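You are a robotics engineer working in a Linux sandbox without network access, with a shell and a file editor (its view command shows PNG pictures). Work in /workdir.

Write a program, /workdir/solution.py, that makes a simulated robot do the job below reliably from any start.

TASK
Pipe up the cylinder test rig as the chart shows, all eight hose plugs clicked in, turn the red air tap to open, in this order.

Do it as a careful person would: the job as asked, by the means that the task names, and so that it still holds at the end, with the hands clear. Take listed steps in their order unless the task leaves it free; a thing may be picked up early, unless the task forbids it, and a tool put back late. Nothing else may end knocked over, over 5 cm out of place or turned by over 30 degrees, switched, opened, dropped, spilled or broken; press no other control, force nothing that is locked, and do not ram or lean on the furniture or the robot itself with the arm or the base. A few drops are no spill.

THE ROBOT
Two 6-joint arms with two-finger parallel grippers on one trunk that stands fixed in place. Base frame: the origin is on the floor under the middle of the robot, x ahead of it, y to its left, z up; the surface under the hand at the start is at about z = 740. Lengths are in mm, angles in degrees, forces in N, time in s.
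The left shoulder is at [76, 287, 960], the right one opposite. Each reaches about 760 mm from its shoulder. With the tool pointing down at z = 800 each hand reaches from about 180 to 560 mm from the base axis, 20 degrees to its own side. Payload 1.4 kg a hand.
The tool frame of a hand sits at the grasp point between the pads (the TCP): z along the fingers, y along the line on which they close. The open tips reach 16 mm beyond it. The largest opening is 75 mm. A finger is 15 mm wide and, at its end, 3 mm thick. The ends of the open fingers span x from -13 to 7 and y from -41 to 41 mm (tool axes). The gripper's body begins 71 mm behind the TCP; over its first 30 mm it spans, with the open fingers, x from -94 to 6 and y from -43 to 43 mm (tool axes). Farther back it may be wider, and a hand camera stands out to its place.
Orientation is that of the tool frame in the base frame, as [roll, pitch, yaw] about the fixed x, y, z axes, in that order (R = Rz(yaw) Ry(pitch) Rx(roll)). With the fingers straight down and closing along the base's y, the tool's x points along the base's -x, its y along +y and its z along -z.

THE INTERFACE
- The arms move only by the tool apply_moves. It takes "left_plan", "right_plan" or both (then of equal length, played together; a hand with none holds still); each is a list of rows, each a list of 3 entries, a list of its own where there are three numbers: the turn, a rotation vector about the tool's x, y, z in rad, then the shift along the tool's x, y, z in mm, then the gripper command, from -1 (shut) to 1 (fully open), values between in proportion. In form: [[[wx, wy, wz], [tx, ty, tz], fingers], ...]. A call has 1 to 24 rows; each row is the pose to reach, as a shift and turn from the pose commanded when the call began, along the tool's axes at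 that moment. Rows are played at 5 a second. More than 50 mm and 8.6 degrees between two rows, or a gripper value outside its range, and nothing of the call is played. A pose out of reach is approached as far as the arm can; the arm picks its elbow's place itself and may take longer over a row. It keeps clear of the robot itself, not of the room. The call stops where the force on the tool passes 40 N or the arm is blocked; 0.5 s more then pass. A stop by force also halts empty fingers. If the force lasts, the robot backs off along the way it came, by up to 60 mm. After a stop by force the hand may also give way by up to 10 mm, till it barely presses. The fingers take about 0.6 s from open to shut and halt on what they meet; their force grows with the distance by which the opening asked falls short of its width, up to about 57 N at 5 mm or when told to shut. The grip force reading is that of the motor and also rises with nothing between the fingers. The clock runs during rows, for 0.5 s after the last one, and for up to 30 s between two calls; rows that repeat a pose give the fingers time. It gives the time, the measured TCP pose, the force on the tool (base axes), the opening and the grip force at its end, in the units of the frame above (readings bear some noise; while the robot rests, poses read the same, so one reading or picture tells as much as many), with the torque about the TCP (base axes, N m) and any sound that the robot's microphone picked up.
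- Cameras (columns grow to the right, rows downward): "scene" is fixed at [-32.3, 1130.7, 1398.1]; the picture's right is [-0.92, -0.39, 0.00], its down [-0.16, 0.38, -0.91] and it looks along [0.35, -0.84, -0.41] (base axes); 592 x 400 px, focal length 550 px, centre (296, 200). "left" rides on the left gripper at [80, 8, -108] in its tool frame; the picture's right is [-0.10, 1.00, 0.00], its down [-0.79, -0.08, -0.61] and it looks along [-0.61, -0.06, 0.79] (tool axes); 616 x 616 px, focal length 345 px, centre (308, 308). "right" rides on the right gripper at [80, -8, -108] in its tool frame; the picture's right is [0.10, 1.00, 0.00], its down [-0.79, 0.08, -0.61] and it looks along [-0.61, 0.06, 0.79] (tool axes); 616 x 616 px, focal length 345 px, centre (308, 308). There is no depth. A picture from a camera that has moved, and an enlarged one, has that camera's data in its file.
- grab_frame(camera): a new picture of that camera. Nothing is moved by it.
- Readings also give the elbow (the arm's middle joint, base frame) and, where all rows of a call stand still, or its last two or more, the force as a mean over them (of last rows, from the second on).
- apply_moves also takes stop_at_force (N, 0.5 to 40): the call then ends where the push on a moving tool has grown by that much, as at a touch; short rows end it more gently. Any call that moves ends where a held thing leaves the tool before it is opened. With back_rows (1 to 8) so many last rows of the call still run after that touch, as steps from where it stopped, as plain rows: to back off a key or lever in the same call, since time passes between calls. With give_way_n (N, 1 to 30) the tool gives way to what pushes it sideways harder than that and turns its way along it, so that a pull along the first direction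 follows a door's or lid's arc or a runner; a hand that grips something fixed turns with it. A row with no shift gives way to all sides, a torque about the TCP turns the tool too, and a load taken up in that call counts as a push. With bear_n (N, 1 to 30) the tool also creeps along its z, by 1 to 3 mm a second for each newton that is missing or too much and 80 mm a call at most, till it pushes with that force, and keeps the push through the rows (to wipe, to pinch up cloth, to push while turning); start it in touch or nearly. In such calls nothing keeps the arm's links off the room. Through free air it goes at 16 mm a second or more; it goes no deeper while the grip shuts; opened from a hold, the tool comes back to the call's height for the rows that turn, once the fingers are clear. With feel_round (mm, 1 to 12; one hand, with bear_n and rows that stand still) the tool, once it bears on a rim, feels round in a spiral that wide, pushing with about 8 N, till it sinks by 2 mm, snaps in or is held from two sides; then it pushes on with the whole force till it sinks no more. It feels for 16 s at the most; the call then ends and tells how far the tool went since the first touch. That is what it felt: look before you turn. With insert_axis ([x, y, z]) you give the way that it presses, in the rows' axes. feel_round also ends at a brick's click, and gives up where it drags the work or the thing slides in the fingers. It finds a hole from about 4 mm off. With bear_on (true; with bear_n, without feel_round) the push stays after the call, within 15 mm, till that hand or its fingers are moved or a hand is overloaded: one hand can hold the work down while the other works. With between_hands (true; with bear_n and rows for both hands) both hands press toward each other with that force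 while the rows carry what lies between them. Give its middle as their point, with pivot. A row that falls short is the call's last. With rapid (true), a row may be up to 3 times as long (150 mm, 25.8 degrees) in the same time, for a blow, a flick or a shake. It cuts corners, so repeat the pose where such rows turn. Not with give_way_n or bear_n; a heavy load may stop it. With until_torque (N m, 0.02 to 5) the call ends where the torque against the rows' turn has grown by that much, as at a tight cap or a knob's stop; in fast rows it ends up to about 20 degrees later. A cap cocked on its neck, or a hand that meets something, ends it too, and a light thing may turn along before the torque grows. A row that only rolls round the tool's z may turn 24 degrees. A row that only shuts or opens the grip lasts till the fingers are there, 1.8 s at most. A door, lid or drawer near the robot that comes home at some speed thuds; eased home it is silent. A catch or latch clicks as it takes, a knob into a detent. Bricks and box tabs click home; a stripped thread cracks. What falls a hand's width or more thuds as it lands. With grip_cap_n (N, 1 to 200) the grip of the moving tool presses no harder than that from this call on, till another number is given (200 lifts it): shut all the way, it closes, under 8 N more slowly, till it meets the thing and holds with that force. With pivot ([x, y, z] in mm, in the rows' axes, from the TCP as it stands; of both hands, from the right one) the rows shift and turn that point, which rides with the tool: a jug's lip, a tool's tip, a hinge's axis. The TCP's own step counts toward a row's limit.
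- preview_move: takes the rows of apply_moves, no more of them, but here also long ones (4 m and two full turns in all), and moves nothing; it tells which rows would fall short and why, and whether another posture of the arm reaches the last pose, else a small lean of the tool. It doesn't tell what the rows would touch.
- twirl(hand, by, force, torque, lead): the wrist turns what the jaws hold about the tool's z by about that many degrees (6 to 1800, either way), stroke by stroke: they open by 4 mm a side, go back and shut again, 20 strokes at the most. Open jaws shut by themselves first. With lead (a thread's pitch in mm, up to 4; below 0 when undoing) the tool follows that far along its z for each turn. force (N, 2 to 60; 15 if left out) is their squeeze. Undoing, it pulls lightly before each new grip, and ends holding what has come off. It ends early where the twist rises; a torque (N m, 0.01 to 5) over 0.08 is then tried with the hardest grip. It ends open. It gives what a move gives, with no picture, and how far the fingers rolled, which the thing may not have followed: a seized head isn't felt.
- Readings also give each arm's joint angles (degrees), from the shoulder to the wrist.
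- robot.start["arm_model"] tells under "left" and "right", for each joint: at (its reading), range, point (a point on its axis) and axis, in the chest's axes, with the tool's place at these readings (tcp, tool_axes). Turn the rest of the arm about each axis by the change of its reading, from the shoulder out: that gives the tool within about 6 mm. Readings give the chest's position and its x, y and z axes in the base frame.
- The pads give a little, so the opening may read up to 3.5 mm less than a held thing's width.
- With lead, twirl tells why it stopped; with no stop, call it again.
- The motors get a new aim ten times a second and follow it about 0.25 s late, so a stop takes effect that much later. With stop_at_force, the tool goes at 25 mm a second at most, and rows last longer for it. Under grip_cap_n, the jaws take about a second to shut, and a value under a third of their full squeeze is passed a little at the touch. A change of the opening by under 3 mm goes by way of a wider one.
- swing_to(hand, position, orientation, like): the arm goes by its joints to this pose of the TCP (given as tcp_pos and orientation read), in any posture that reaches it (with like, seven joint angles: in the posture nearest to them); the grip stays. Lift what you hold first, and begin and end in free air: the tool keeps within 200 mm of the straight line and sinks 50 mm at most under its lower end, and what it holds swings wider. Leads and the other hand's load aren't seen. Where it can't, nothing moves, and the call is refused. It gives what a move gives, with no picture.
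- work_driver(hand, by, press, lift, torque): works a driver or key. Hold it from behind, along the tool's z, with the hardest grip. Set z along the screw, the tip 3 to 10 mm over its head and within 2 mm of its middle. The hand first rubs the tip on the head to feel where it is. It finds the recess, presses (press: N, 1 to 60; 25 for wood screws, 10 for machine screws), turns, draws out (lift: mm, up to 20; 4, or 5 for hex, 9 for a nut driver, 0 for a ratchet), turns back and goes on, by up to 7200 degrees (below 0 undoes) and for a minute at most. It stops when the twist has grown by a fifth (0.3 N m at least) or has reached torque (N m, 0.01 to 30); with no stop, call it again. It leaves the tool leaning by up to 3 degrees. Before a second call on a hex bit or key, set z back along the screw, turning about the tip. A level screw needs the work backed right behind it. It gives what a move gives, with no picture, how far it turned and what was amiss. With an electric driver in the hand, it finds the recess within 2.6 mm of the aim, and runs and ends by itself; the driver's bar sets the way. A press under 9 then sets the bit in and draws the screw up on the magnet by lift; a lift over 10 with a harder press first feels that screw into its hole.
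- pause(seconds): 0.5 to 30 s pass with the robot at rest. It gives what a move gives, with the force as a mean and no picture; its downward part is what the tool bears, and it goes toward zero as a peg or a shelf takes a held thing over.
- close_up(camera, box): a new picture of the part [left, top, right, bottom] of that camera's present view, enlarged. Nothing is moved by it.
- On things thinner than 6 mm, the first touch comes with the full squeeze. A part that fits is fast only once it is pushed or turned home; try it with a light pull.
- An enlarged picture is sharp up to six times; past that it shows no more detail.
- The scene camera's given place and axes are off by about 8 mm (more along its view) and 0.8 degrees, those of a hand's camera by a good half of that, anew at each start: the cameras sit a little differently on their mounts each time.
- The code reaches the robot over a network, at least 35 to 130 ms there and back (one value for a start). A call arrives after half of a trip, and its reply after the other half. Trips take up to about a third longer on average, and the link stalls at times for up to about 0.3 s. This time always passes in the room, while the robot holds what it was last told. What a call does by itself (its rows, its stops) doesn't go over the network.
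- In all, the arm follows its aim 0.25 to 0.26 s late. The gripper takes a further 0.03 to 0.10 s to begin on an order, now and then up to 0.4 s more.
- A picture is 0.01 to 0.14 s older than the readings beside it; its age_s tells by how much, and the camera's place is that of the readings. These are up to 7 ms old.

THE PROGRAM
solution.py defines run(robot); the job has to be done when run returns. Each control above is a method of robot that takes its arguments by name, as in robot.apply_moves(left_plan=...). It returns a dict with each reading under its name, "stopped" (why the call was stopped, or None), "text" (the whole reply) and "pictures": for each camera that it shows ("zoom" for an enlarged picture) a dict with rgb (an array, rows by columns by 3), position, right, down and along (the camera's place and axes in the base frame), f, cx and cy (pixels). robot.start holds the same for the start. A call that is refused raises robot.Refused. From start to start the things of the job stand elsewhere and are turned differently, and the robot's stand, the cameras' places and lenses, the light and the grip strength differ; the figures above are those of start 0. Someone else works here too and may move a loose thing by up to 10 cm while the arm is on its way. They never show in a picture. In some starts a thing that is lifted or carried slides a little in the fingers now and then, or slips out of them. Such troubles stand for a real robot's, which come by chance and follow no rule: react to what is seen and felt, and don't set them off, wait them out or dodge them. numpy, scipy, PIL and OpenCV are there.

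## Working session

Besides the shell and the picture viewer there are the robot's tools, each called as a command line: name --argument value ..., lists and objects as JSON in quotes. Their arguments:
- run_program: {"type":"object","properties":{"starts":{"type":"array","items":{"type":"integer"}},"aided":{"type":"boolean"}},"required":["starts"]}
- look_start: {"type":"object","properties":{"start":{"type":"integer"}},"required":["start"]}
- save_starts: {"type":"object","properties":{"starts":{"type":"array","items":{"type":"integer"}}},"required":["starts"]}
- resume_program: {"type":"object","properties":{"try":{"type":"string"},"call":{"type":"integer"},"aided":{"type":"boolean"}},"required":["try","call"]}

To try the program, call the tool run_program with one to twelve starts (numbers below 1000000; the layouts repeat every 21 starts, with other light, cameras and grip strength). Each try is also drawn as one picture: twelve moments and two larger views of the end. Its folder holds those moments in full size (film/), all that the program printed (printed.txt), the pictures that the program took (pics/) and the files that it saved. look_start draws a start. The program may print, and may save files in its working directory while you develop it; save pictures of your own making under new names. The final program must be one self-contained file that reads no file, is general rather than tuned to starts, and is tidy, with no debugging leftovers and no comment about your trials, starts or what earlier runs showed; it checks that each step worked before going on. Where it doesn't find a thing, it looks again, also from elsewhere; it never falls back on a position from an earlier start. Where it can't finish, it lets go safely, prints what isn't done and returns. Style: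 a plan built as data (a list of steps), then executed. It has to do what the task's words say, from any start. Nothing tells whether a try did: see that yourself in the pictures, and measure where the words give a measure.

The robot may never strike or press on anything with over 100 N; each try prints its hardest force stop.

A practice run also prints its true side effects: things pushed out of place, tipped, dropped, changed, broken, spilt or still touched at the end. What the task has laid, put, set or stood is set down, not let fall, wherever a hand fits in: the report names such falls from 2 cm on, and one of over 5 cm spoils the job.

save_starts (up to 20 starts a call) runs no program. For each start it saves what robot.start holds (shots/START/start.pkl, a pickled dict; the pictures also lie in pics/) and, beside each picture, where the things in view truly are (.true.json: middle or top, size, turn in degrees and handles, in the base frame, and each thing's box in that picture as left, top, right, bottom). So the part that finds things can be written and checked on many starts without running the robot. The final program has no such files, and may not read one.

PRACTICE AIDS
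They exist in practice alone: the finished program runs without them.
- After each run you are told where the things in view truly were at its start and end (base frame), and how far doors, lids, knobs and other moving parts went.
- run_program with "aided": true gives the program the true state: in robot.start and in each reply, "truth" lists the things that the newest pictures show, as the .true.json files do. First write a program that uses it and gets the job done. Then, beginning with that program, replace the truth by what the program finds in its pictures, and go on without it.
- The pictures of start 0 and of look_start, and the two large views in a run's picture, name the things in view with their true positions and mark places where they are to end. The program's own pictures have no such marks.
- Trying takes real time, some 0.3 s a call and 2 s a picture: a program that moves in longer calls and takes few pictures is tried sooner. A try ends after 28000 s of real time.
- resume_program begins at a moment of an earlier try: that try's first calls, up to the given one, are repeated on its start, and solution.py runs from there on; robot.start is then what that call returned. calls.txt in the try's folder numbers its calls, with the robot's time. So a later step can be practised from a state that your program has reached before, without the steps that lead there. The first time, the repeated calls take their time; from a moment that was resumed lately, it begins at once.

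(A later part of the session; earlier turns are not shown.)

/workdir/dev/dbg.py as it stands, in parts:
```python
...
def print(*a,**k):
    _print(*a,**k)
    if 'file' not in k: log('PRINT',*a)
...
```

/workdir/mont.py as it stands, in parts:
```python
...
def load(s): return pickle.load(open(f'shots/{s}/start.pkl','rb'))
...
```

```bash
cd /workdir && cat dev/dbg.py mk.sh lg.sh pic.py mm.py dev/ed.py dev/t4.py dev/t8.py; ls runs | tail -30
```

```text
# ---- dev helpers
import pickle, time, traceback, functools
np.set_printoptions(precision=1,suppress=True,linewidth=250)
LOGF=open('log.txt','w'); REC=[]; HANDS={}; SNAP={}
def log(*a): print(*a,file=LOGF,flush=True)
_print=print
def print(*a,**k):
    _print(*a,**k)
    if 'file' not in k: log('PRINT',*a)
class Spy:
    def __init__(s,r):
        s.r=r; s.start=r.start; s.Refused=r.Refused; s.n=0; s.truth=r.start.get('truth',[]); s.t=0
        tap=[t for t in s.truth if 'tap' in t['name']]; s.off=np.array(tap[0]['pivot'][:2]+[0.]) if tap else None
    def __getattr__(s,name):
        f=getattr(s.r,name)
        def call(**kw):
            rep=f(**kw); s.n+=1; s.t=rep.get('time_s',s.t)
            if 'truth' in rep: s.truth=rep['truth']
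            extra={k:v for k,v in rep.items() if not k.startswith(('left_','right_','chest','left joints','right joints','taken','stops so far','stopped')) and 'times; it has' not in k and k not in('text','pictures','truth','time_s')}
            if extra or rep.get('stopped'): log('   #',s.n,name,'STOP:' if rep.get('stopped') else '',rep.get('stopped') or '',extra)
            if 'out of reach' in rep.get('text',''): log('   #',s.n,'TEXT',rep['text'][:400])
            return rep
        return call
def yl(R):
    z=R[:,2]; y=R[:,1]; yaw=np.degrees(np.arctan2(-y[0],y[1])); f=np.array([np.cos(np.radians(yaw)),np.sin(np.radians(yaw)),0])
    return np.array([yaw,np.degrees(np.arctan2(z@f,-z[2])),np.degrees(np.arcsin(y[2]))])
def at(h): p,R=h.pose(); return f'#{h.robot.n} t{h.robot.t:.0f} {p}{yl(R).round()} F{h.force.round()} op{h.opening}'
def true_plug(robot,colour,near):
    ts=[t for t in robot.truth if 'plug' in t['name'] and colour in t['name']]
    if not ts or robot.off is None: return None
    t=min(ts,key=lambda t:np.linalg.norm(np.array(t['centre'])-robot.off-near)); t['c']=np.array(t['centre'])-robot.off; return t
def vs(robot,pl):
    t=true_plug(robot,pl.colour,pl.middle)
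    s=f'{pl.at(-4.5)} az{np.degrees(np.arctan2(pl.axis[1],pl.axis[0])):.0f} t{angle_between(pl.axis,UP):.0f} s{pl.score:.2f}'
    return s+(f" d{pl.at(-4.5)-t['c']} Ty{t['yaw']:.0f}t{t['tilt']}" if t else '')
def hs(pl): return f'{pl.middle} a{np.degrees(np.arctan2(-pl.axis[0],-pl.axis[2])):.1f} b{np.degrees(np.arcsin(pl.axis[1])):.1f}'
def scene(robot,box=(120,100,470,400)): return robot.close_up(camera='scene',box=list(box))
def wrap(name,after=None,before=None,cls=None):
    f=getattr(cls,name) if cls else globals()[name]
    @functools.wraps(f)
    def g(*a,**k):
        pre=before(*a,**k) if before else None
        r=f(*a,**k)
        if after: after(r,pre,*a,**k)
        return r
    if cls: setattr(cls,name,g)
    else: globals()[name]=g
wrap('travel',lambda r,pre,h,p,R,*a:log('  travel',at(h),'cpu%.1f'%(time.process_time()-pre)),lambda *a:time.process_time())
wrap('loose_plugs',lambda r,pre,h,v,pr,sz,*a:log('   loose',f'#{h.robot.n}','agree',v.agreeing,[vs(h.robot,p) for p in r]))
wrap('survey',lambda r,pre,h,*a:log(' survey',[vs(h.robot,p) for p in r[0]]))
wrap('take',lambda r,pre,h,*a:log(' took',at(h),hs(h.held)) if r else log(' no grip'))
wrap('lay_down',lambda r,pre,h,*a:log(' laid'))
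wrap('check_plugs',lambda r,pre,h,*a:log(' checked',ROOM.seated))
wrap('release',lambda r,pre,h,*a:log(' released',at(h)))
wrap('tap_angle',lambda r,pre,h,*a:log(' tap',r,[t.get('now') for t in h.robot.truth if 'tap' in t['name']]))
wrap('socket_yaw',lambda r,pre,*a:None)
LAST={}; VIEWS=[]
def _fp(r,pre,view,prior,dist,gripped=False):
    if not gripped and view.f>400: VIEWS.append(dict(n=list(HANDS.values())[0].robot.n,R=view.R,t=view.t,gains=[h.gains for h in HANDS.values()],prior=(prior.colour,prior.middle,prior.axis,prior.doubt),truth=[t for t in list(HANDS.values())[0].robot.truth if 'plug' in t['name']],off=list(HANDS.values())[0].robot.off))
    if gripped:
        LAST['held']=r; REC.append(dict(n=list(HANDS.values())[0].robot.n,picture={k:v for k,v in view.picture.items()},rgb=view.rgb.clip(0,255).astype(np.uint8),R=view.R,t=view.t,prior=(prior.colour,prior.middle,prior.axis)))
        REC[-1]['picture'].pop('rgb'); log('   heldfit',[hs(p)+f' s{p.score:.2f} {np.round(p.parts,2).tolist()}' for p in r])
wrap('find_plugs',_fp)
def _lh(r,pre,h):
    p,R=h.pose(); log('  held',at(h),hs(h.held),'|',vs(h.robot,h.held.carried(p,R)))
    t=true_plug(h.robot,h.held.colour,p)
    if t: REC[-1]['true']=(R.T@(t['c']-p),t['tilt'],R.T@UP)
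wrap('look_at_held',_lh)
PR={}
def _pb(h,port): PR['on']=port; PR['l']=[]; PR['tip']=h.held.at(PLUG_TIP); p,R=h.pose(); PR['l'].append(f'{p+R@PR["tip"]-socket(port)}')
def _pa(r,pre,h,port): PR['on']=None; log('  press',port,r,*PR['l'])
wrap('press_in',_pa,_pb)
def _pl(r,pre,h,c):
    if PR.get('on'): p,R=h.pose(); w=p+R@PR['tip']-socket(PR['on']); PR['l'].append(f'({w[0]:.0f},{w[1]:.0f},{w[2]:.1f}|{h.force[2]:.0f})')
wrap('play',_pl,cls=Hand)
_settle=Hand.settle; SET=[]
def settle(h,p,R,within=.8,tries=4):
    e=[]
    for _ in range(tries):
        e.append(h.pose()[0]-p); n=h.robot.n; q0,t0,c0,g=h.q,h.trend,h.command,h.joints(p,R); _settle(h,p,R,within,1)
        if h.robot.n==n: break
        SET.append((h.side,n,q0,g,h.q,t0,h.trend,c0,h.command))
    else: e.append(h.pose()[0]-p)
    if len(e)>3: log('    settle',*e)
Hand.settle=settle
_init=Hand.__init__
def init(h,robot,side): _init(h,robot,side); HANDS[side]=h
Hand.__init__=init
def snapshot(robot):
    st={s:{k:v for k,v in h.__dict__.items() if k not in('robot','reply','chain','held','fingertips')} for s,h in HANDS.items()}
    for s,h in HANDS.items():
        if h.fingertips: st[s]['fingertips']=({k:(v if k!='rgb' else v[:1,:1]) for k,v in h.fingertips[0].items()},)+h.fingertips[1:]
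    import copy
    SNAP[robot.n]=copy.deepcopy((st,list(ROOM.seated),{tuple(k):v for k,v in ROOM.hoses.items()},robot.off,{k:robot.start[k] for k in('arm_model','chest position')}))
_co=carry_out
def carry_out(h,name,action,details):
    log('STEP',name,h.side,f'#{h.robot.n} t{h.robot.t:.0f}'); snapshot(h.robot); r=_co(h,name,action,details)
    if SCENES and action in(first_plug,second_plug): scene(h.robot,(200,130,420,330))
    return r
SCENES=False
_run=run
def dump(): pickle.dump(SET,open('set.pkl','wb')); pickle.dump(VIEWS,open('views.pkl','wb')); pickle.dump(SNAP,open('snap.pkl','wb'))
def run(robot):
    robot=Spy(robot)
    try: _run(robot)
    except Exception: log(traceback.format_exc()); raise
    finally: dump(); log('END',robot.n,robot.t)
def revive(robot,run,n):
    st,seated,hoses,off,start=pickle.load(open(f'/workdir/runs/{run}/snap.pkl','rb'))[n]
    robot=Spy(robot); robot.off=off; robot.n=n; rep=robot.pause(seconds=.5); S=pickle.load(open('/workdir/shots/0/start.pkl','rb')); robot.start={**S,**start}
    for s in st: h=Hand(robot,s); h.__dict__.update(st[s]); h.read(rep)
    ROOM.seated=seated
    for k,v in hoses.items(): ROOM.hoses[[h for h in globals().values() if isinstance(h,Hose) and h.cylinder==k[1]][0]]=v
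    return robot
def resume(robot,run,n,first,last=99):
    robot=revive(robot,run,n)
    try:
        for name,side,action,*details in PLAN[first:last]:
            if not carry_out(HANDS[side],name,action,details): break
    except Exception: log(traceback.format_exc()); raise
    finally: dump(); log('END',robot.n,robot.t)
#!/bin/bash
cd /workdir; for f in src/[a-y]_*.py; do cat $f; echo; echo; done > solution.py; cat dev/dbg.py "$@" >> solution.py; python3 -m py_compile solution.py
#!/bin/bash
# usage: lg.sh [run-dir-prefix] [from-pattern] [to-pattern]
d=$(ls -d /workdir/runs/${1}* | tail -1); sed -n "/${2:-.}/,/${3:-^END}/p" $d/log.txt | sed "s/array//g;s/np.float64//g;s/'//g;s/  */ /g;s/\[ /[/g;s/\. / /g;s/\.\]/]/g" | cut -c1-${W:-260}; echo $d
import sys,glob,json,re
# usage: pic.py run call... -> picture files of those call numbers
d=sorted(glob.glob('/workdir/runs/'+sys.argv[1]+'*'))[-1]
calls=[l.split() for l in open(d+'/calls.txt') if l[0].isdigit()]
looks=[int(c[0]) for c in calls if c[3] in('grab_frame','close_up')]
files=[f for f in sorted(glob.glob(d+'/pics/*.png')) if not f.split('/')[-1].startswith('000')]
m=dict(zip(looks[::-1],files[::-1]))
print(*[m[int(a)] for a in sys.argv[2:]])
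import sys,cv2,numpy as np
# usage: mm.py out cols scale files...
out,cols,sc=sys.argv[1],int(sys.argv[2]),float(sys.argv[3]); ims=[]
for f in sys.argv[4:]:
    i=cv2.imread(f); i=cv2.resize(i,None,fx=sc,fy=sc,interpolation=cv2.INTER_AREA); cv2.putText(i,f.split('/')[-1][:-4],(3,14),0,0.5,(0,0,255),1); ims.append(i)
h=max(i.shape[0] for i in ims); w=max(i.shape[1] for i in ims)
M=np.zeros((h*((len(ims)+cols-1)//cols),w*cols,3),np.uint8)
for k,i in enumerate(ims): M[k//cols*h:k//cols*h+i.shape[0],k%cols*w:k%cols*w+i.shape[1]]=i
cv2.imwrite(out,M)
def sub(f,a,b,n=1):
    f='/workdir/'+f; s=open(f).read(); assert s.count(a)>=1,(f,a); open(f,'w').write(s.replace(a,b) if n==0 else s.replace(a,b,n))
exec(open('/workdir/dev/load.py').read())
class Fake: start=pickle.load(open('/workdir/shots/0/start.pkl','rb'))
def hand(side,x,y):
    h=Hand(Fake,side); h.errors[9:11]=-x,-y; return h
def held(a,d=11.5): a=np.radians(a); return Plug('blue',[-2,0,d],-np.array([np.sin(a),0,np.cos(a)]),spread(1,1))
if __name__=='__main__' and len(sys.argv)>1:
  for side,hose in (('left',LEFT_BLUE),('left',LEFT_YELLOW),('right',RIGHT_YELLOW),('right',RIGHT_BLUE)):
    for port,yaws,als in ((hose.cylinder,hose.first_yaws,(63,71)),(hose.valve,hose.second_yaws,(56,44))):
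        print(port,[ [[socket_yaw(hand(side,x,y),held(a),port,yaws) for y in (-5,-105,-205)] for x in (469,519,569)] for a in als])
  for x in (469,569):
    for y in (-5,-205):
        h=hand('right',x,y); print(x,y,[(yaw,h.joints(TAP_HANDLE-attitude(yaw,50)@[0,0,8],attitude(yaw,50),h.home) is not None) for yaw in (100,90,60,25)])
exec(open('/workdir/dev/load.py').read())
import subprocess
def loadpic(f):
    j=json.load(open(f[:-4]+'.json')); j['rgb']=cv2.imread(f)[...,::-1].copy(); return j
def views(run,n,off):
    full,zoom=subprocess.check_output(['python3','/workdir/pic.py',run,str(n-1),str(n)]).decode().split()
    v=raw_view(loadpic(full),off); fits=[RIG.fit(g,(6,4,3,2,2),2,10) for g in RIG.guesses(v,35)]; f,ag,_=max(fits,key=lambda f:f[1])
    z=View(loadpic(zoom),f.R,f.t); z.rgb=z.rgb*RIG.white(f).astype(np.float32); return z,ag
if __name__=='__main__':
  ims=[]
  for run,n,off,true in (('018_start1',47,(519,-55,0),(-113,204,773)),('018_start1',50,(519,-55,0),(-113,204,773)),('018_start5',48,(569,-205,0),(-114,207,773))):
    z,ag=views(run,n,off)
    pr=Plug('blue',[-122,208,777],UP,spread([15,15,10],[14,14,2]))
    ps=find_plugs(z,pr,z.depth(pr.middle)); p=ps[0]; print(ag,p.at(-4.5)-true,p.axis,p.parts)
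    m=colour_maps(z.rgb,z.f/z.depth(pr.middle))
    u=z.pixels(p.middle).astype(int); sl=np.s_[max(u[1]-130,0):u[1]+130,u[0]-90:u[0]+90]
    big=cv2.resize(z.rgb.clip(0,255).astype(np.uint8),None,fx=2,fy=2); draw_plug(big,z,p,k=2)
    ims+=[big[2*sl[0].start:2*sl[0].stop,2*sl[1].start:2*sl[1].stop],cv2.resize(255*np.dstack([m['brass'],m['steel'],m['blue']])[sl],None,fx=2,fy=2)]
  montage(ims,6,'/workdir/view/a.png',.8)
007_start0
008_start0
009_start0
010_start0
011_start0
012_start0
013_start0
014_start0
015_start0
015_start13
015_start7
016_start0
017_start0
018_start1
018_start2
018_start3
018_start5
019_start0
020_start13
020_start2
020_start4
021_start13
021_start4
022_start4
022_start6
022_start7
023_start11
023_start12
023_start17
023_start18
```

```bash
cd /workdir && W=230 ./lg.sh 023_start17 'STEP find the rig right' | grep -v -E 'heldfit|^ travel|settle' | head -90; ls runs/023_start17 runs/023_start17/film
```

```text
STEP find the rig right #176 t255
STEP yellow hose into D right #184 t271
 survey [[-234.6 -51.8 748.1] az-25 t86 s0.80 d[-2.6 -1.8 0.1] Ty-114t87, [-214.7 -35.9 748.6] az-61 t93 s0.76 d[-0.7 -0.9 -0.4] Ty-152t97]
 loose #192 agree 58 [[-232.8 -51.8 747.6] az-25 t87 s0.78 d[-0.8 -1.8 -0.4] Ty-114t87, [-215.5 -37.1 749 ] az-61 t96 s0.77 d[-1.5 -2.1 -0 ] Ty-152t97]
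 took #199 t300 [-217.7 -46.5 775.9][-60 -31 -2] F[2 0 -3] op12.9 [-4.2 -0 17.6] a62.3 b0.0
 held #206 t312 [-133.8 64.4 842.4][58 63 -0] F[0 0 1] op12.9 [-1.5 0.3 18.6] a72.3 b-0.1 | [-125.2 78.5 830.8] az58 t10 s0.70 d[-0.2 0.5 -0.2] Ty-32t10
 # 215 apply_moves {heard: snap}
 press D True [-0 0.4 3.4] (-0,-1,-5.8|6) (-1,-0,-10.1|10) (-3,-0,-12.1|11) (-4,-1,-18.4|13) (-1,1,-12.4|-1) (0,1,-10.0|-8) (-1,1,-12.7|3)
 released #221 t331 [-192.3 21.6 848.8][58 73 -0] F[2 4 -5] op26.5
STEP yellow hose into 3 right #221 t331
 loose #224 agree 172 []
 loose #227 agree 158 [[-147.1 75 792.3] az-122 t16 s0.50 d[-5.1 9 -1.7] Ty8t57]
 loose #230 agree 239 []
 loose #231 agree 239 [[-145.2 73.2 789.9] az-155 t19 s0.50 d[-3.2 7.2 -4.1] Ty8t57]
 loose #234 agree 193 []
 loose #235 agree 193 []
 loose #236 agree 193 []
 loose #239 agree 124 []
 loose #240 agree 124 []
 loose #241 agree 124 []
PRINT yellow hose into 3: no loose yellow plug is to be seen
 loose #245 agree 195 [[-143.6 65.5 794.9] az133 t56 s0.77 d[-1.6 -0.5 0.9] Ty8t57, [-154.3 87.3 793.2] az27 t30 s0.55 d[-4.3 -2.7 -12.8] Ty-31t1]
 loose #248 agree 215 [[-142.3 65.1 793.9] az132 t56 s0.82 d[-0.3 -0.9 -0.1] Ty8t57]
 no grip
 no grip
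PRINT yellow hose into 3: the free yellow plug cant be gripped
 loose #252 agree 186 []
 loose #255 agree 217 []
 loose #258 agree 237 [[-148.2 54.2 810.6] az170 t23 s0.55 d[-6.2 -11.8 16.6] Ty8t57]
 loose #261 agree 218 []
 loose #262 agree 218 [[-167.7 81 806 ] az-75 t6 s0.50 d[-17.7 -9 0 ] Ty-31t1]
 loose #265 agree 137 []
 loose #266 agree 137 []
 loose #267 agree 137 []
PRINT yellow hose into 3: no loose yellow plug is to be seen
 loose #271 agree 197 [[-144.8 64.6 795.1] az133 t56 s0.82 d[-2.8 -1.4 1.1] Ty8t57, [-154 87.7 792.6] az29 t27 s0.53 d[-4 -2.3 -13.4] Ty-31t1, [-157.5 113 791.2] az82 t5 s0.50 d[-7.5 23 -14.8] Ty-31t1]
 loose #274 agree 215 [[-142.5 65.4 794.2] az132 t56 s0.82 d[-0.5 -0.6 0.2] Ty8t57]
 no grip
 no grip
PRINT yellow hose into 3: the free yellow plug cant be gripped
 loose #278 agree 181 []
 loose #281 agree 217 []
 loose #284 agree 235 [[-147.6 58.1 807.7] az-164 t21 s0.55 d[-5.6 -7.9 13.7] Ty8t57]
 loose #287 agree 208 []
 loose #288 agree 208 []
 loose #291 agree 138 []
 loose #292 agree 138 [[-155.5 68.9 798.2] az59 t10 s0.48 d[-13.5 2.9 4.2] Ty8t57]
PRINT yellow hose into 3: no loose yellow plug is to be seen
 loose #296 agree 187 [[-143.2 65.5 794 ] az132 t56 s0.79 d[-1.2 -0.5 -0 ] Ty8t57, [-132 145.5 770.9] az-31 t41 s0.49 d[-57 5.5 -35.1] Ty132t0]
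 loose #299 agree 215 [[-142.1 65.5 794.2] az132 t56 s0.83 d[-0.1 -0.5 0.2] Ty8t57]
 no grip
 no grip
PRINT yellow hose into 3: the free yellow plug cant be gripped
STEP check the plugs right #300 t420
 checked [A, 2, B, 1, D]
STEP take the hand clear right #308 t435
STEP make room right #309 t440
STEP find the rig left #310 t441
STEP blue hose into A left #310 t441
STEP blue hose into 2 left #310 t441
STEP yellow hose into B left #310 t441
STEP yellow hose into 1 left #310 t441
STEP make room left #310 t441
STEP find the rig right #311 t442
STEP yellow hose into D right #311 t442
STEP yellow hose into 3 right #311 t442
 loose #314 agree 181 []
 loose #317 agree 218 []
 loose #320 agree 240 [[-147.4 58.8 806.4] az-162 t20 s0.54 d[-5.4 -7.2 12.4] Ty8t57]
 loose #323 agree 213 []
 loose #324 agree 213 [[-167.5 78.7 804 ] az-177 t8 s0.49 d[-17.5 -11.3 -2 ] Ty-31t1]
 loose #327 agree 141 []
 loose #328 agree 141 []
 loose #329 agree 141 [[-152.5 66.8 798.4] az98 t7 s0.49 d[-10.5 0.8 4.4] Ty8t57]
PRINT yellow hose into 3: no loose yellow plug is to be seen
 loose #333 agree 197 [[-144.8 64.6 794.9] az134 t56 s0.79 d[-2.8 -1.4 0.9] Ty8t57, [-151.4 91.4 790.1] az16 t22 s0.52 d[-1.4 1.4 -15.9] Ty-31t1]
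 loose #336 agree 216 [[-142.1 65.3 794.2] az132 t56 s0.82 d[-0.1 -0.7 0.2] Ty8t57]
 no grip
 no grip
PRINT yellow hose into 3: the free yellow plug cant be gripped
 loose #340 agree 185 []
 loose #343 agree 216 [[-145.4 71.6 790 ] az-176 t20 s0.49 d[-3.4 5.6 -4 ] Ty8t57]
 loose #346 agree 241 [[-144.2 70.4 790.7] az161 t26 s0.52 d[-2.2 4.4 -3.3] Ty8t57]
 loose #349 agree 132 []
PRINT yellow hose into 3: the yellow plug is no longer where it was seen
 loose #353 agree 197 [[-144.8 64.6 795.9] az135 t55 s0.82 d[-2.8 -1.4 1.9] Ty8t57, [-138 136.8 777.3] az-32 t40 s0.52 d[12 46.8 -28.7] Ty-31t1, [-153 89 792.7] az20 t24 s0.52 d[-3 -1 -13.3] Ty-31t1]
 loose #356 agree 218 [[-142.2 65.1 794.3] az132 t56 s0.82 d[-0.2 -0.9 0.3] Ty8t57]
 no grip
 no grip
PRINT yellow hose into 3: the free yellow plug cant be gripped
runs/023_start17:
calls.txt
film
film.png
log.txt
pics
printed.txt
set.pkl
snap.pkl
solution.py
views.pkl

runs/023_start17/film:
00_0s.png
01_39s.png
02_65s.png
03_101s.png
04_131s.png
05_184s.png
06_230s.png
07_324s.png
08_400s.png
09_558s.png
10_657s.png
11_768s.png
```

```bash
cd /workdir && python3 mm.py view/a.png 3 0.8 $(python3 pic.py 023_start17 186 188 191 205 223 244 432 437 444)
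```

```text
(no output)
```

View /workdir/view/a.png

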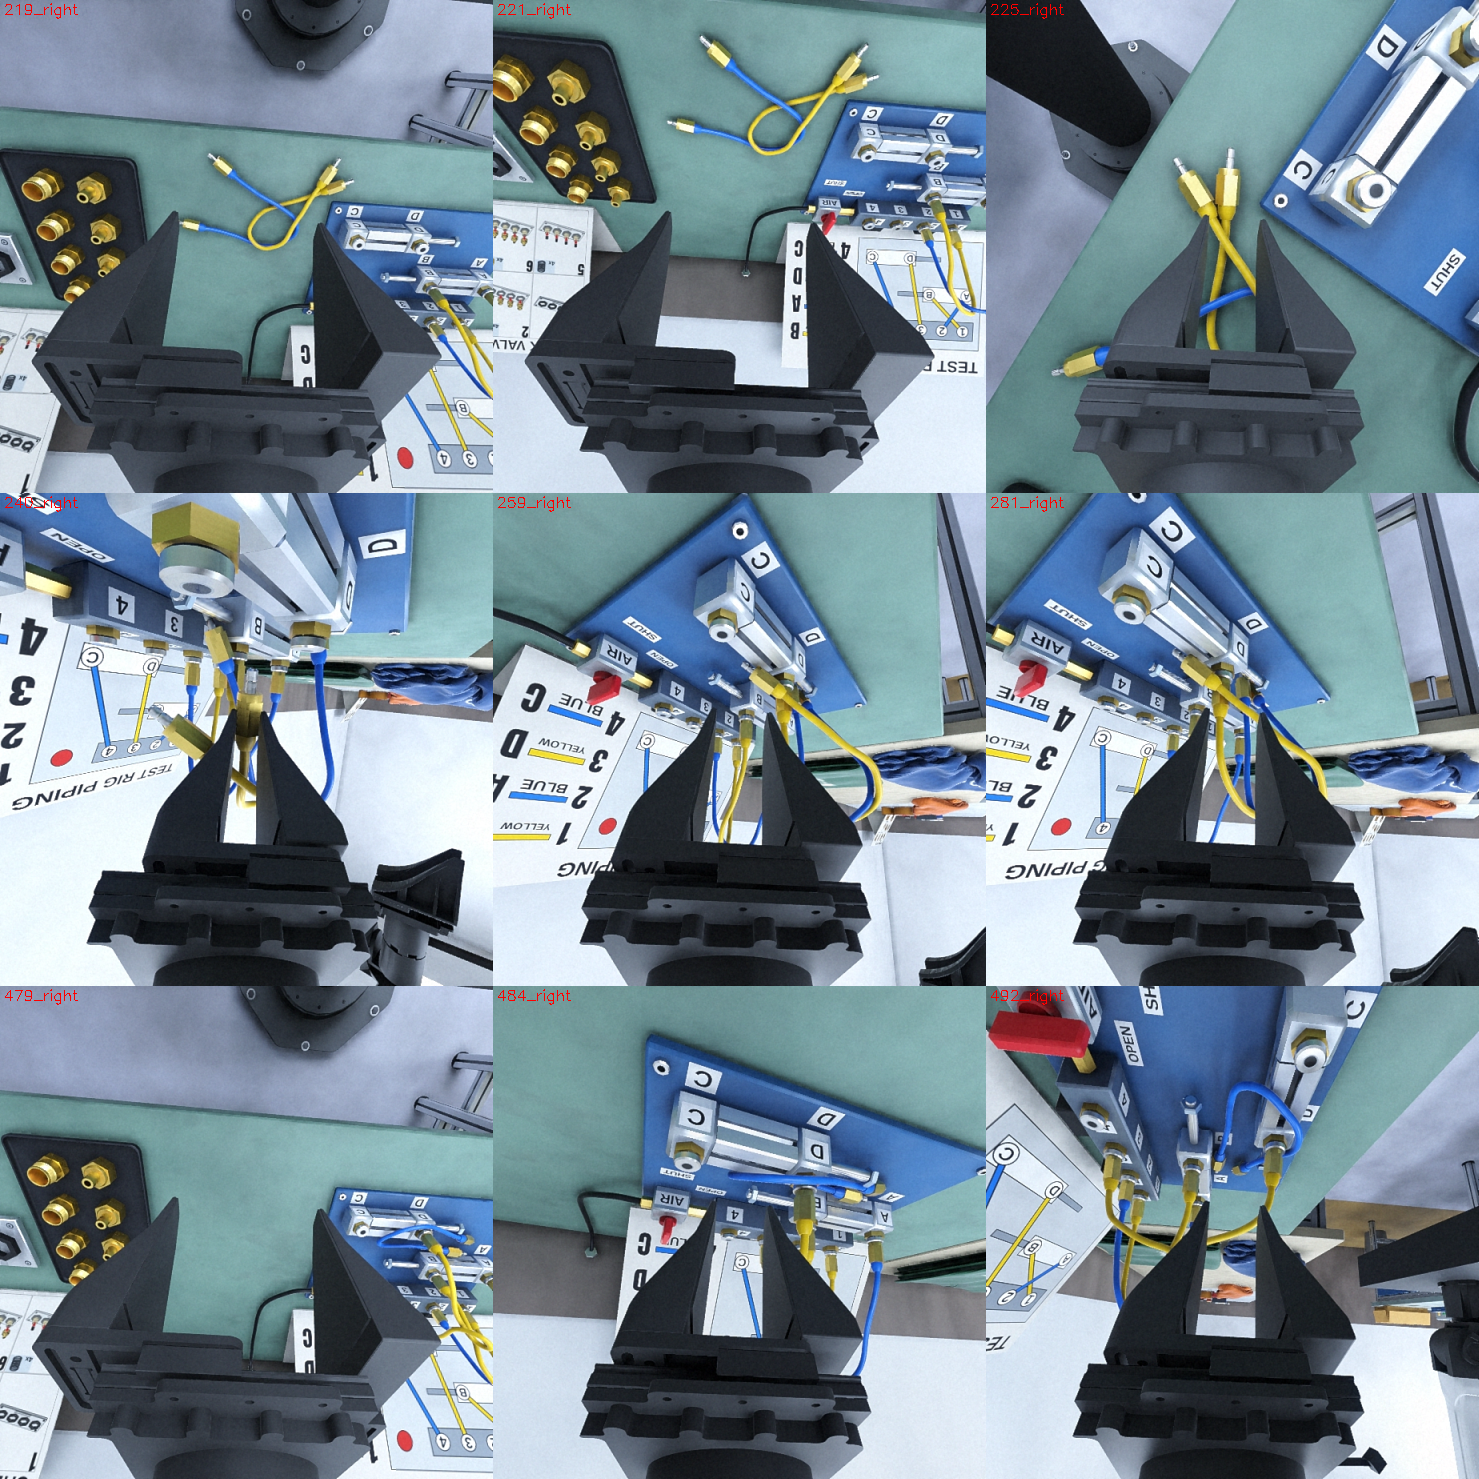

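```bash
cd /workdir && ls shots shots/0 shots/0/pics; cat dev/load.py; python3 - <<'E'
import json
j=json.load(open('/workdir/shots/0/pics/'+sorted(__import__('os').listdir('/workdir/shots/0/pics'))[0]))
print(str(j)[:1500])
E
cat runs/023_start17/printed.txt | head -40
```

```text
shots:
0
1
10
11
12
13
14
15
16
17
18
19
2
3
4
5
6
7
8
9

shots/0:
pics
start.pkl

shots/0/pics:
000_left.json
000_left.png
000_left.true.json
000_right.json
000_right.png
000_right.true.json
000_scene.json
000_scene.png
000_scene.true.json
import glob,pickle,json,time,sys
for f in sorted(glob.glob('/workdir/src/[a-y]_*.py')): exec(compile(open(f).read(),f,'exec'))
np.set_printoptions(precision=2,suppress=True,linewidth=200)
def raw_view(pic,off=(0,0,0)):
    return View(pic,turn(turn_vector(np.array([pic['right'],pic['down'],pic['along']]).T)),np.array(pic['position'],float)-off)
def draw_plug(im,view,p,col=(255,0,255),k=1):
    X=list(outline(p,view.t,np.radians(30),False))[0]
    for u in view.pixels(X): cv2.circle(im,tuple(((u+.5)*k).astype(int)),1,col,-1)
    a,b=(view.pixels(p.at(np.array([PLUG_TIP,PLUG_REAR])))+.5)*k; cv2.circle(im,tuple(a.astype(int)),3,col,1); cv2.circle(im,tuple(b.astype(int)),1,col,1)
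def montage(ims,cols,out,sc=1):
    ims=[cv2.resize(np.clip(i,0,255).astype(np.uint8),None,fx=sc,fy=sc,interpolation=cv2.INTER_AREA) for i in ims]
    h=max(i.shape[0] for i in ims); w=max(i.shape[1] for i in ims); M=np.zeros((h*((len(ims)+cols-1)//cols),w*cols,3),np.uint8)
    for k,i in enumerate(ims): M[k//cols*h:k//cols*h+i.shape[0],k%cols*w:k%cols*w+i.shape[1]]=i
    cv2.imwrite(out,M[...,::-1])
{'position': [169.9, 117.6, 1139.9], 'right': [0.101, 0.9948, -0.0097], 'down': [0.7877, -0.074, 0.6115], 'along': [0.6077, -0.0694, -0.7911], 'f': 345.2, 'cx': 308.0, 'cy': 308.0, 'age_s': 0.022}
yellow hose into 3: no loose yellow plug is to be seen
yellow hose into 3: the free yellow plug can't be gripped
yellow hose into 3: no loose yellow plug is to be seen
yellow hose into 3: the free yellow plug can't be gripped
yellow hose into 3: no loose yellow plug is to be seen
yellow hose into 3: the free yellow plug can't be gripped
yellow hose into 3: no loose yellow plug is to be seen
yellow hose into 3: the free yellow plug can't be gripped
yellow hose into 3: the yellow plug is no longer where it was seen
yellow hose into 3: the free yellow plug can't be gripped
yellow hose into 3: the yellow plug doesn't sit well in the fingers
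blue hose into C: the blue hose lies out of reach
blue hose into C: the blue hose lies out of reach
blue hose into C: the blue hose lies out of reach
blue hose into C: the blue hose lies out of reach
blue hose into C: the blue hose lies out of reach
blue hose into C: the blue hose lies out of reach
Not done: blue hose into C; blue hose into 4; check the plugs; open the air tap; take the hand clear
```

```bash
cd /workdir && W=250 ./lg.sh 023_start18 | grep -v -E 'heldfit|^ travel|settle|heard' | head -120
```

```text
STEP make room right #0 t0
STEP find the rig left #1 t3
STEP blue hose into A left #11 t19
 survey [[-233.8 295.6 748.3] az1 t89 s0.66 d[-2.8 0.6 0.3] Ty90t90, [-230.7 241 747.5] az2 t88 s0.62 d[0.3 -0 -0.5] Ty91t90]
 loose #19 agree 49 [[-234 294.5 750.8] az1 t91 s0.86 d[-3 -0.5 2.8] Ty90t90]
 took #23 t37 [-226.3 294.5 788.3][0 -28 -0] F[0 1 -2] op12.9 [-2 -0 12.5] a62.9 b0.0
 held #30 t48 [-99.8 228.7 838.7][-65 63 0] F[1 2 1] op12.9 [-1.6 -0.1 11.7] a64.1 b0.1 | [-95.2 218.7 830.4] az-72 t1 s0.83 d[-1.2 -0.3 -0.6] Ty25t1
 press A True [0.3 0.3 4.7] (-1,0,-4.7|5) (-1,2,-9.0|8) (-1,2,-10.9|11) (-2,2,-16.8|11) (-0,1,-12.9|0) (-0,-0,-11.1|-6) (-1,-0,-12.6|2)
 released #43 t64 [-105.9 297.2 845 ][-65 64 0] F[2 0 -2] op27.0
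STEP blue hose into 2 left #43 t64
 loose #46 agree 227 []
 loose #49 agree 176 [[-86.9 214 796.7] az-133 t19 s0.51 d[1.1 2 -6.3] Ty33t39]
 loose #52 agree 265 [[-85.7 213.2 798.4] az-150 t34 s0.55 d[2.3 1.2 -4.6] Ty33t39]
 no grip
 loose #55 agree 35 [[-87.9 212 801.2] az-164 t33 s0.62 d[0.1 0 -1.8] Ty33t39]
 took #63 t89 [-103.1 209.3 834.1][20 62 -2] F[-0 0 -3] op14.4 [-2.3 0 11.2] a29.9 b-0.0
 released #69 t98 [-152.1 195.8 860.1][20 32 -1] F[1 1 -1] op26.6
PRINT blue hose into 2: the free blue plug had to be moved first
 loose #73 agree 233 [[-101.9 223.5 783.7] az-130 t15 s0.73 d[0.1 2.5 0.7] Ty22t15]
 loose #76 agree 187 [[-102.3 221.2 783.5] az-134 t14 s0.68 d[-0.3 0.2 0.5] Ty22t15]
 loose #79 agree 57 [[-101.9 223.2 783.1] az-139 t14 s0.84 d[0.1 2.2 0.1] Ty22t15]
 took #84 t120 [-112 232.2 823.7][-65 59 13] F[-1 -1 -3] op12.9 [2.9 0 14.6] a62.9 b-0.0
 held #89 t128 [-11.3 174.2 857.8][5 63 -0] F[-3 1 0] op12.9 [1.9 -0.2 15.7] a63.2 b0.9 | [1.8 175 844.4] az74 t1 s0.83 d[1.8 1 0.4] Ty92t2
 press 2 True [0.7 0.6 3.8] (0,0,-4.6|4) (-0,-0,-9.3|7) (-1,-1,-11.8|9) (-2,-0,-14.8|12) (1,-1,-12.6|0) (1,0,-12.8|1) (3,1,-10.4|-4) (1,1,-12.9|2)
 released #103 t145 [-76.4 171.1 847.4][5 63 1] F[4 -3 -2] op26.6
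STEP yellow hose into B left #103 t145
 survey [[-114.8 376.2 748.1] az-7 t88 s0.76 d[-2.8 1.2 0.1] Ty84t90, [-106.9 428 747.8] az-6 t88 s0.76 d[0.1 -0 -0.2] Ty84t90]
 loose #112 agree 88 [[-113.6 376.3 750.2] az-5 t90 s0.80 d[-1.6 1.3 2.2] Ty84t90]
PRINT yellow hose into B: the yellow plug has moved to where the hand doesnt fit
 survey [[-114.4 374.6 747.9] az-6 t86 s0.78 d[-2.4 -0.4 -0.1] Ty84t90, [-105.7 428.6 747.8] az-6 t87 s0.74 d[1.3 0.6 -0.2] Ty84t90]
 loose #122 agree 86 [[-113.5 376 749.8] az-6 t90 s0.83 d[-1.5 1 1.8] Ty84t90]
PRINT yellow hose into B: the yellow plug has moved to where the hand doesnt fit
 survey [[-108.6 429.8 747.6] az-5 t87 s0.76 d[-1.6 1.8 -0.4] Ty84t90, [-111.2 376 747.9] az-6 t88 s0.74 d[0.8 1 -0.1] Ty84t90]
 loose #132 agree 87 [[-113.1 376.4 749.9] az-6 t90 s0.82 d[-1.1 1.4 1.9] Ty84t90]
PRINT yellow hose into B: the yellow plug has moved to where the hand doesnt fit
 survey [[-108.7 429.6 747.8] az-6 t86 s0.79 d[-1.7 1.6 -0.2] Ty84t90, [-111.2 374.9 747.7] az-6 t89 s0.75 d[0.8 -0.1 -0.3] Ty84t90]
 no grip
 loose #142 agree 89 [[-113.6 375.8 749.5] az-5 t90 s0.84 d[-1.6 0.8 1.5] Ty84t90]
 took #150 t222 [-107.3 374.9 791.7][-5 -15 -0] F[-0 0 -2] op12.9 [-0 0 14.2] a75.5 b0.0
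 released #157 t237 [-168.4 365.1 829.6][0 -15 0] F[-1 -1 -2] op27.0
 laid
 survey [[-161.4 453.1 747.9] az-24 t87 s0.78 d[-1.4 1.1 -0.1] Ty66t90, [-192 368.5 747.8] az-7 t88 s0.75 d[-2 1.5 -0.2] Ty83t90]
 loose #166 agree 42 [[-192.1 367.2 750.1] az-7 t90 s0.83 d[-2.1 0.2 2.1] Ty83t90]
 took #172 t259 [-183.5 365.9 788.7][-6 -27 0] F[2 -1 -2] op12.9 [-1.7 0 10.4] a63.0 b-0.0
 held #179 t270 [-100.6 150.1 840.5][42 63 -0] F[0 2 0] op12.9 [-2 -0.2 10.8] a64.4 b-0.1 | [-92.7 156.9 832.9] az55 t1 s0.78 d[-0.7 -2.1 -0.1] Ty132t2
 press B True [0.2 0.9 3.6] (-1,-1,-5.7|6) (-1,-2,-10.0|6) (-2,-2,-12.0|9) (-2,-1,-17.6|12) (0,1,-13.3|0) (1,1,-11.3|-5) (1,-0,-13.1|1)
 released #195 t289 [-130 92.7 841.2][42 65 0] F[-2 7 0] op27.0
STEP yellow hose into 1 left #195 t289
 loose #198 agree 185 [[-105.6 187.6 773.9] az143 t11 s0.67 d[-1.6 1.6 0.9] Ty129t10]
 loose #201 agree 190 [[-104.9 184.6 772.5] az145 t10 s0.75 d[-0.9 -1.4 -0.5] Ty129t10]
 took #207 t308 [-117.6 178.5 810.7][38 63 -9] F[0 0 -1] op12.9 [0.9 -0 15 ] a60.2 b0.0
 held #214 t319 [-6.4 238.2 856.7][-65 60 -0] F[-6 2 2] op12.9 [-0.6 -0.2 17.6] a60.3 b-0.6 | [-0.1 224 843.9] az-117 t0 s0.85 d[-0.1 -1 -0.1] Ty27t1
 press 1 True [0.7 -0 4.3] (-1,-0,-5.6|6) (-1,0,-9.8|8) (-1,1,-12.3|12) (-2,0,-13.9|14) (-3,1,-19.0|15) (-0,-1,-13.1|2) (0,-1,-10.8|-4) (-0,-1,-12.6|-0)
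 released #228 t337 [-32.2 295.5 851.6][-65 61 -0] F[3 1 -1] op26.6
STEP make room left #228 t337
STEP find the rig right #229 t341
STEP yellow hose into D right #239 t360
 survey [[-232 -38.7 747.5] az10 t87 s0.83 d[-3 -1.7 -0.5] Ty100t89, [-219.9 -90.4 747.2] az9 t88 s0.79 d[0.1 -0.4 -0.8] Ty99t90]
 no grip
 loose #247 agree 81 [[-232.5 -37.8 749.1] az10 t89 s0.85 d[-3.5 -0.8 1.1] Ty100t89]
PRINT yellow hose into D: the fingers shut to 0 mm instead of on a plug
 released #256 t390 [-218.8 -33.5 839.3][10 -16 1] F[-3 -0 -1] op27.0
 survey [[-236.8 -23.4 747.9] az1 t88 s0.84 d[-1.8 -1.4 -0.1] Ty92t90, [-220.1 -89.9 747.9] az9 t88 s0.84 d[-0.1 0.1 -0.1] Ty98t90]
 no grip
 loose #265 agree 87 [[-236.1 -23.6 748.9] az2 t90 s0.89 d[-1.1 -1.6 0.9] Ty92t90]
PRINT yellow hose into D: the fingers shut to 0 mm instead of on a plug
 released #275 t421 [-218.5 -18.7 840.8][2 -15 1] F[-1 0 -1] op27.0
 survey [[-232.4 -21.6 747.8] az0 t89 s0.84 d[1.6 -0.6 -0.2] Ty91t91, [-222.4 -91 747.5] az7 t87 s0.83 d[-1.4 -2 -0.5] Ty98t90]
 no grip
 loose #284 agree 91 [[-235.3 -22.1 749.1] az1 t91 s0.88 d[-1.3 -1.1 1.1] Ty91t91]
PRINT yellow hose into D: the fingers shut to 0 mm instead of on a plug
 released #293 t452 [-211.6 -14.7 841.3][2 -15 2] F[0 0 -2] op27.0
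 survey [[-222.6 -90.5 748.1] az9 t89 s0.84 d[-1.6 -1.5 0.1] Ty98t90, [-232.3 -24.8 748.2] az3 t89 s0.82 d[0.7 0.2 0.2] Ty94t90]
 no grip
 loose #302 agree 86 [[-234.7 -24.5 749.1] az4 t90 s0.87 d[-1.7 0.5 1.1] Ty94t90]
PRINT yellow hose into D: the fingers shut to 0 mm instead of on a plug
 released #313 t482 [-214.5 -17 841.1][4 -14 2] F[-0 0 -2] op27.0
 survey [[-219.9 -88.5 747.3] az8 t87 s0.83 d[1.1 0.5 -0.7] Ty97t90, [-232.5 -33.3 747.5] az9 t88 s0.82 d[0.5 0.7 -0.5] Ty99t91]
 no grip
 loose #322 agree 86 [[-233.9 -35.1 748.7] az9 t91 s0.84 d[-0.9 -1.1 0.7] Ty99t91]
PRINT yellow hose into D: the fingers shut to 0 mm instead of on a plug
 released #331 t510 [-212.3 -22.4 840 ][10 -15 2] F[-1 1 -1] op27.0
 survey [[-233.5 -32.6 747.9] az8 t90 s0.83 d[1.5 -0.6 -0.1] Ty99t92, [-222.2 -90.3 747.7] az8 t88 s0.82 d[-1.2 -1.3 -0.3] Ty98t90]
 no grip
 loose #340 agree 82 [[-235.8 -31.7 748.3] az9 t91 s0.82 d[-0.8 0.3 0.3] Ty99t92]
 took #344 t535 [-233.2 -31.5 788.9][9 -7 0] F[1 1 -2] op12.9 [-3.2 0 11.2] a84.9 b-0.0
 released #351 t545 [-224.9 -104.9 830.2][0 -5 -0] F[-4 0 -1] op27.0
 laid
 survey [[-209.9 -124.4 747.7] az1 t88 s0.78 d[0.1 -0.4 0.7] Ty92t90, [-222.5 -107.3 748.5] az18 t99 s0.75 d[1.5 -0.3 -1.5] Ty115t103]
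 loose #360 agree 37 [[-211.2 -124.2 748.8] az1 t91 s0.81 d[-1.2 -0.2 1.8] Ty92t90, [-224.9 -107.4 750.3] az18 t99 s0.77 d[-0.9 -0.4 0.3] Ty115t103]
 took #366 t572 [-212.5 -104.1 789.1][18 -31 -0] F[3 2 -2] op15.5 [1.3 0 14.8] a67.5 b-0.0
 # 367 apply_moves STOP: stopped in row 3 (right hand): the held thing left the tool; the commanded pose is now the measured one {}
PRINT yellow hose into D: stopped in row 3 (right hand): the held thing left the tool; the commanded pose is now the measured one
 released #369 t576 [-213.9 -103.5 803.9][18 -31 0] F[2 -0 0] op27.0
STEP check the plugs right #369 t576
 checked [A, 2, B, 1]
STEP take the hand clear right #377 t589
STEP make room right #378 t593
STEP find the rig left #379 t594
STEP blue hose into A left #379 t594
STEP blue hose into 2 left #379 t594
STEP yellow hose into B left #379 t594
STEP yellow hose into 1 left #379 t594
STEP make room left #379 t594
STEP find the rig right #380 t596
STEP yellow hose into D right #380 t596
 survey [[-211.2 -129.5 747.3] az8 t89 s0.82 d[0.8 0.5 0.3] Ty98t90, [-224.8 -108.3 747.6] az23 t100 s0.78 d[2.2 0.7 -2.4] Ty120t103]
 loose #389 agree 22 [[-213.5 -129.8 748.5] az8 t91 s0.83 d[-1.5 0.2 1.5] Ty98t90, [-228.1 -108.9 750.2] az23 t100 s0.80 d[-1.1 0.1 0.2] Ty120t103]
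 took #393 t618 [-218.4 -104.7 789.3][23 -33 0] F[4 2 -2] op14.8 [-2.5 0 15.2] a67.2 b-0.0
 held #399 t628 [-135.7 64.9 840.1][58 67 -0] F[0 -0 2] op14.8 [-2.2 0.3 14 ] a70.7 b-1.3 | [-128.8 76.6 832.2] az38 t4 s0.79 d[-0.8 0.6 0.2] Ty118t4
 press D True [0.1 -0.3 3.5] (-1,-1,-7.0|4) (-1,-1,-10.4|11) (-2,-1,-12.2|13) (-3,-2,-18.0|14) (-0,-0,-13.0|1) (0,1,-11.3|-5) (-1,0,-12.9|-1)
 released #415 t647 [-187 26.7 846.4][58 72 -1] F[1 2 -3] op26.6
STEP yellow hose into 3 right #415 t647
 loose #418 agree 180 [[-106.5 20.5 773.8] az118 t12 s0.80 d[-1.5 0.5 0.8] Ty125t13]
 loose #421 agree 148 [[-105.3 18.9 773.1] az115 t12 s0.75 d[-0.3 -1.1 0.1] Ty125t13]
 loose #424 agree 102 [[-106.2 20.8 772.8] az115 t13 s0.89 d[-1.2 0.8 -0.2] Ty125t13]
 took #430 t664 [-109.4 10 813.2][90 51 -5] F[1 1 -3] op12.9 [0.1 0 13 ] a62.8 b0.0
 held #438 t673 [-1.6 114.5 856.8][70 63 -0] F[-4 -2 -1] op12.9 [-2.4 0.7 17.2] a70.6 b-1.6 | [3.1 129.7 846.7] az61 t8 s0.78 d[-0.9 0.7 1.7] Ty111t8
 press 3 True [0.8 -0 4.6] (0,-1,-4.6|5) (-0,-1,-8.7|9) (-1,-1,-11.2|12) (-3,-1,-14.1|13) (-0,1,-11.7|1) (0,1,-12.4|4) (1,1,-10.1|-3) (-0,1,-12.5|4)
 released #453 t693 [-37.6 50.4 840 ][66 69 -1] F[2 2 -2] op27.0
```

```bash
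cd /workdir && python3 - <<'E'
import json,glob,numpy as np
for s in range(20):
    T={}
    for f in glob.glob(f'shots/{s}/pics/*.true.json'):
        j=json.load(open(f)); j=j if isinstance(j,list) else j.get('things',j)
        for t in j: T[t['name']]=t
    tap=[t for t in T.values() if 'tap' in t['name']][0]; off=np.array(tap['pivot'][:2]+[0])
    print(s,off[:2],' | '.join(f"{n.replace('hose','').replace('plug','').replace('  ',' ')[:14]} {(np.array(t['centre'])-off).round().astype(int)[:2]}{t['yaw']-90:.0f}" for n,t in sorted(T.items()) if 'plug' in n))
print(list(T))
E
```

```text
0 [519. -55.] blue  [ -60 -229]-20 | yellow  [-219 -135]-19
1 [519. -55.] blue  [-174 -253]15 | yellow  [-216 -134]10
2 [ 469. -155.] blue  [ -82 -246]-26 | yellow  [-188 -131]-3
3 [569. -55.] blue  [-188 -254]-10 | yellow  [-153 -132]16
4 [ 469. -105.] blue  [-137 -227]-30 | yellow  [-169 -121]3
5 [ 569. -205.] blue  [-141 -254]-3 | yellow  [-164 -120]-22
6 [569. -55.] blue  [ -79 -212]21 | yellow  [-213 -128]20
7 [ 469. -155.] blue  [-131 -282]10 | yellow  [-171 -114]0
8 [ 519. -155.] blue  [-101 -275]4 | yellow  [ -96 -137]12
9 [469. -55.] blue  [-184 -237]-9 | yellow  [-196 -112]26
10 [ 519. -155.] blue  [ -97 -238]-34 | yellow  [-222 -126]5
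11 [ 519. -155.] blue  [ -91 -286]3 | yellow  [-111 -146]-3
12 [569.  -5.] blue  [-213 -141]18 | yellow  [-101 -128]17
13 [ 519. -155.] blue  [-112 -249]-10 | yellow  [-181 -131]-16
14 [519. -55.] blue  [ -45 -224]-6 | yellow  [-202 -139]6
15 [569. -55.] blue  [-109 -253]-21 | yellow  [-100 -132]-24
16 [ 569. -105.] blue  [-171 -233]13 | yellow  [-135 -131]-4
17 [569.  -5.] blue  [-136 -240]79 | yellow  [-232  -50]-204
18 [ 569. -105.] blue  [-154 -150]-14 | yellow  [-220  -90]9
19 [ 519. -105.] blue  [-124 -257]35 | yellow  [ -63 -123]36
['yellow air hose', 'yellow hose plug', 'blue air hose', 'blue hose plug', 'red air tap']
```

```bash
cd /workdir && python3 mm.py view/a.png 3 0.8 $(python3 pic.py 023_start18 241 243 246 264 339 353 355 359 388)
```

```text
Traceback (most recent call last):
  File "/workdir/pic.py", line 8, in <module>
    print(*[m[int(a)] for a in sys.argv[2:]])
            ~^^^^^^^^
KeyError: 353
Traceback (most recent call last):
  File "/workdir/mm.py", line 6, in <module>
    h=max(i.shape[0] for i in ims); w=max(i.shape[1] for i in ims)
ValueError: max() iterable argument is empty
```

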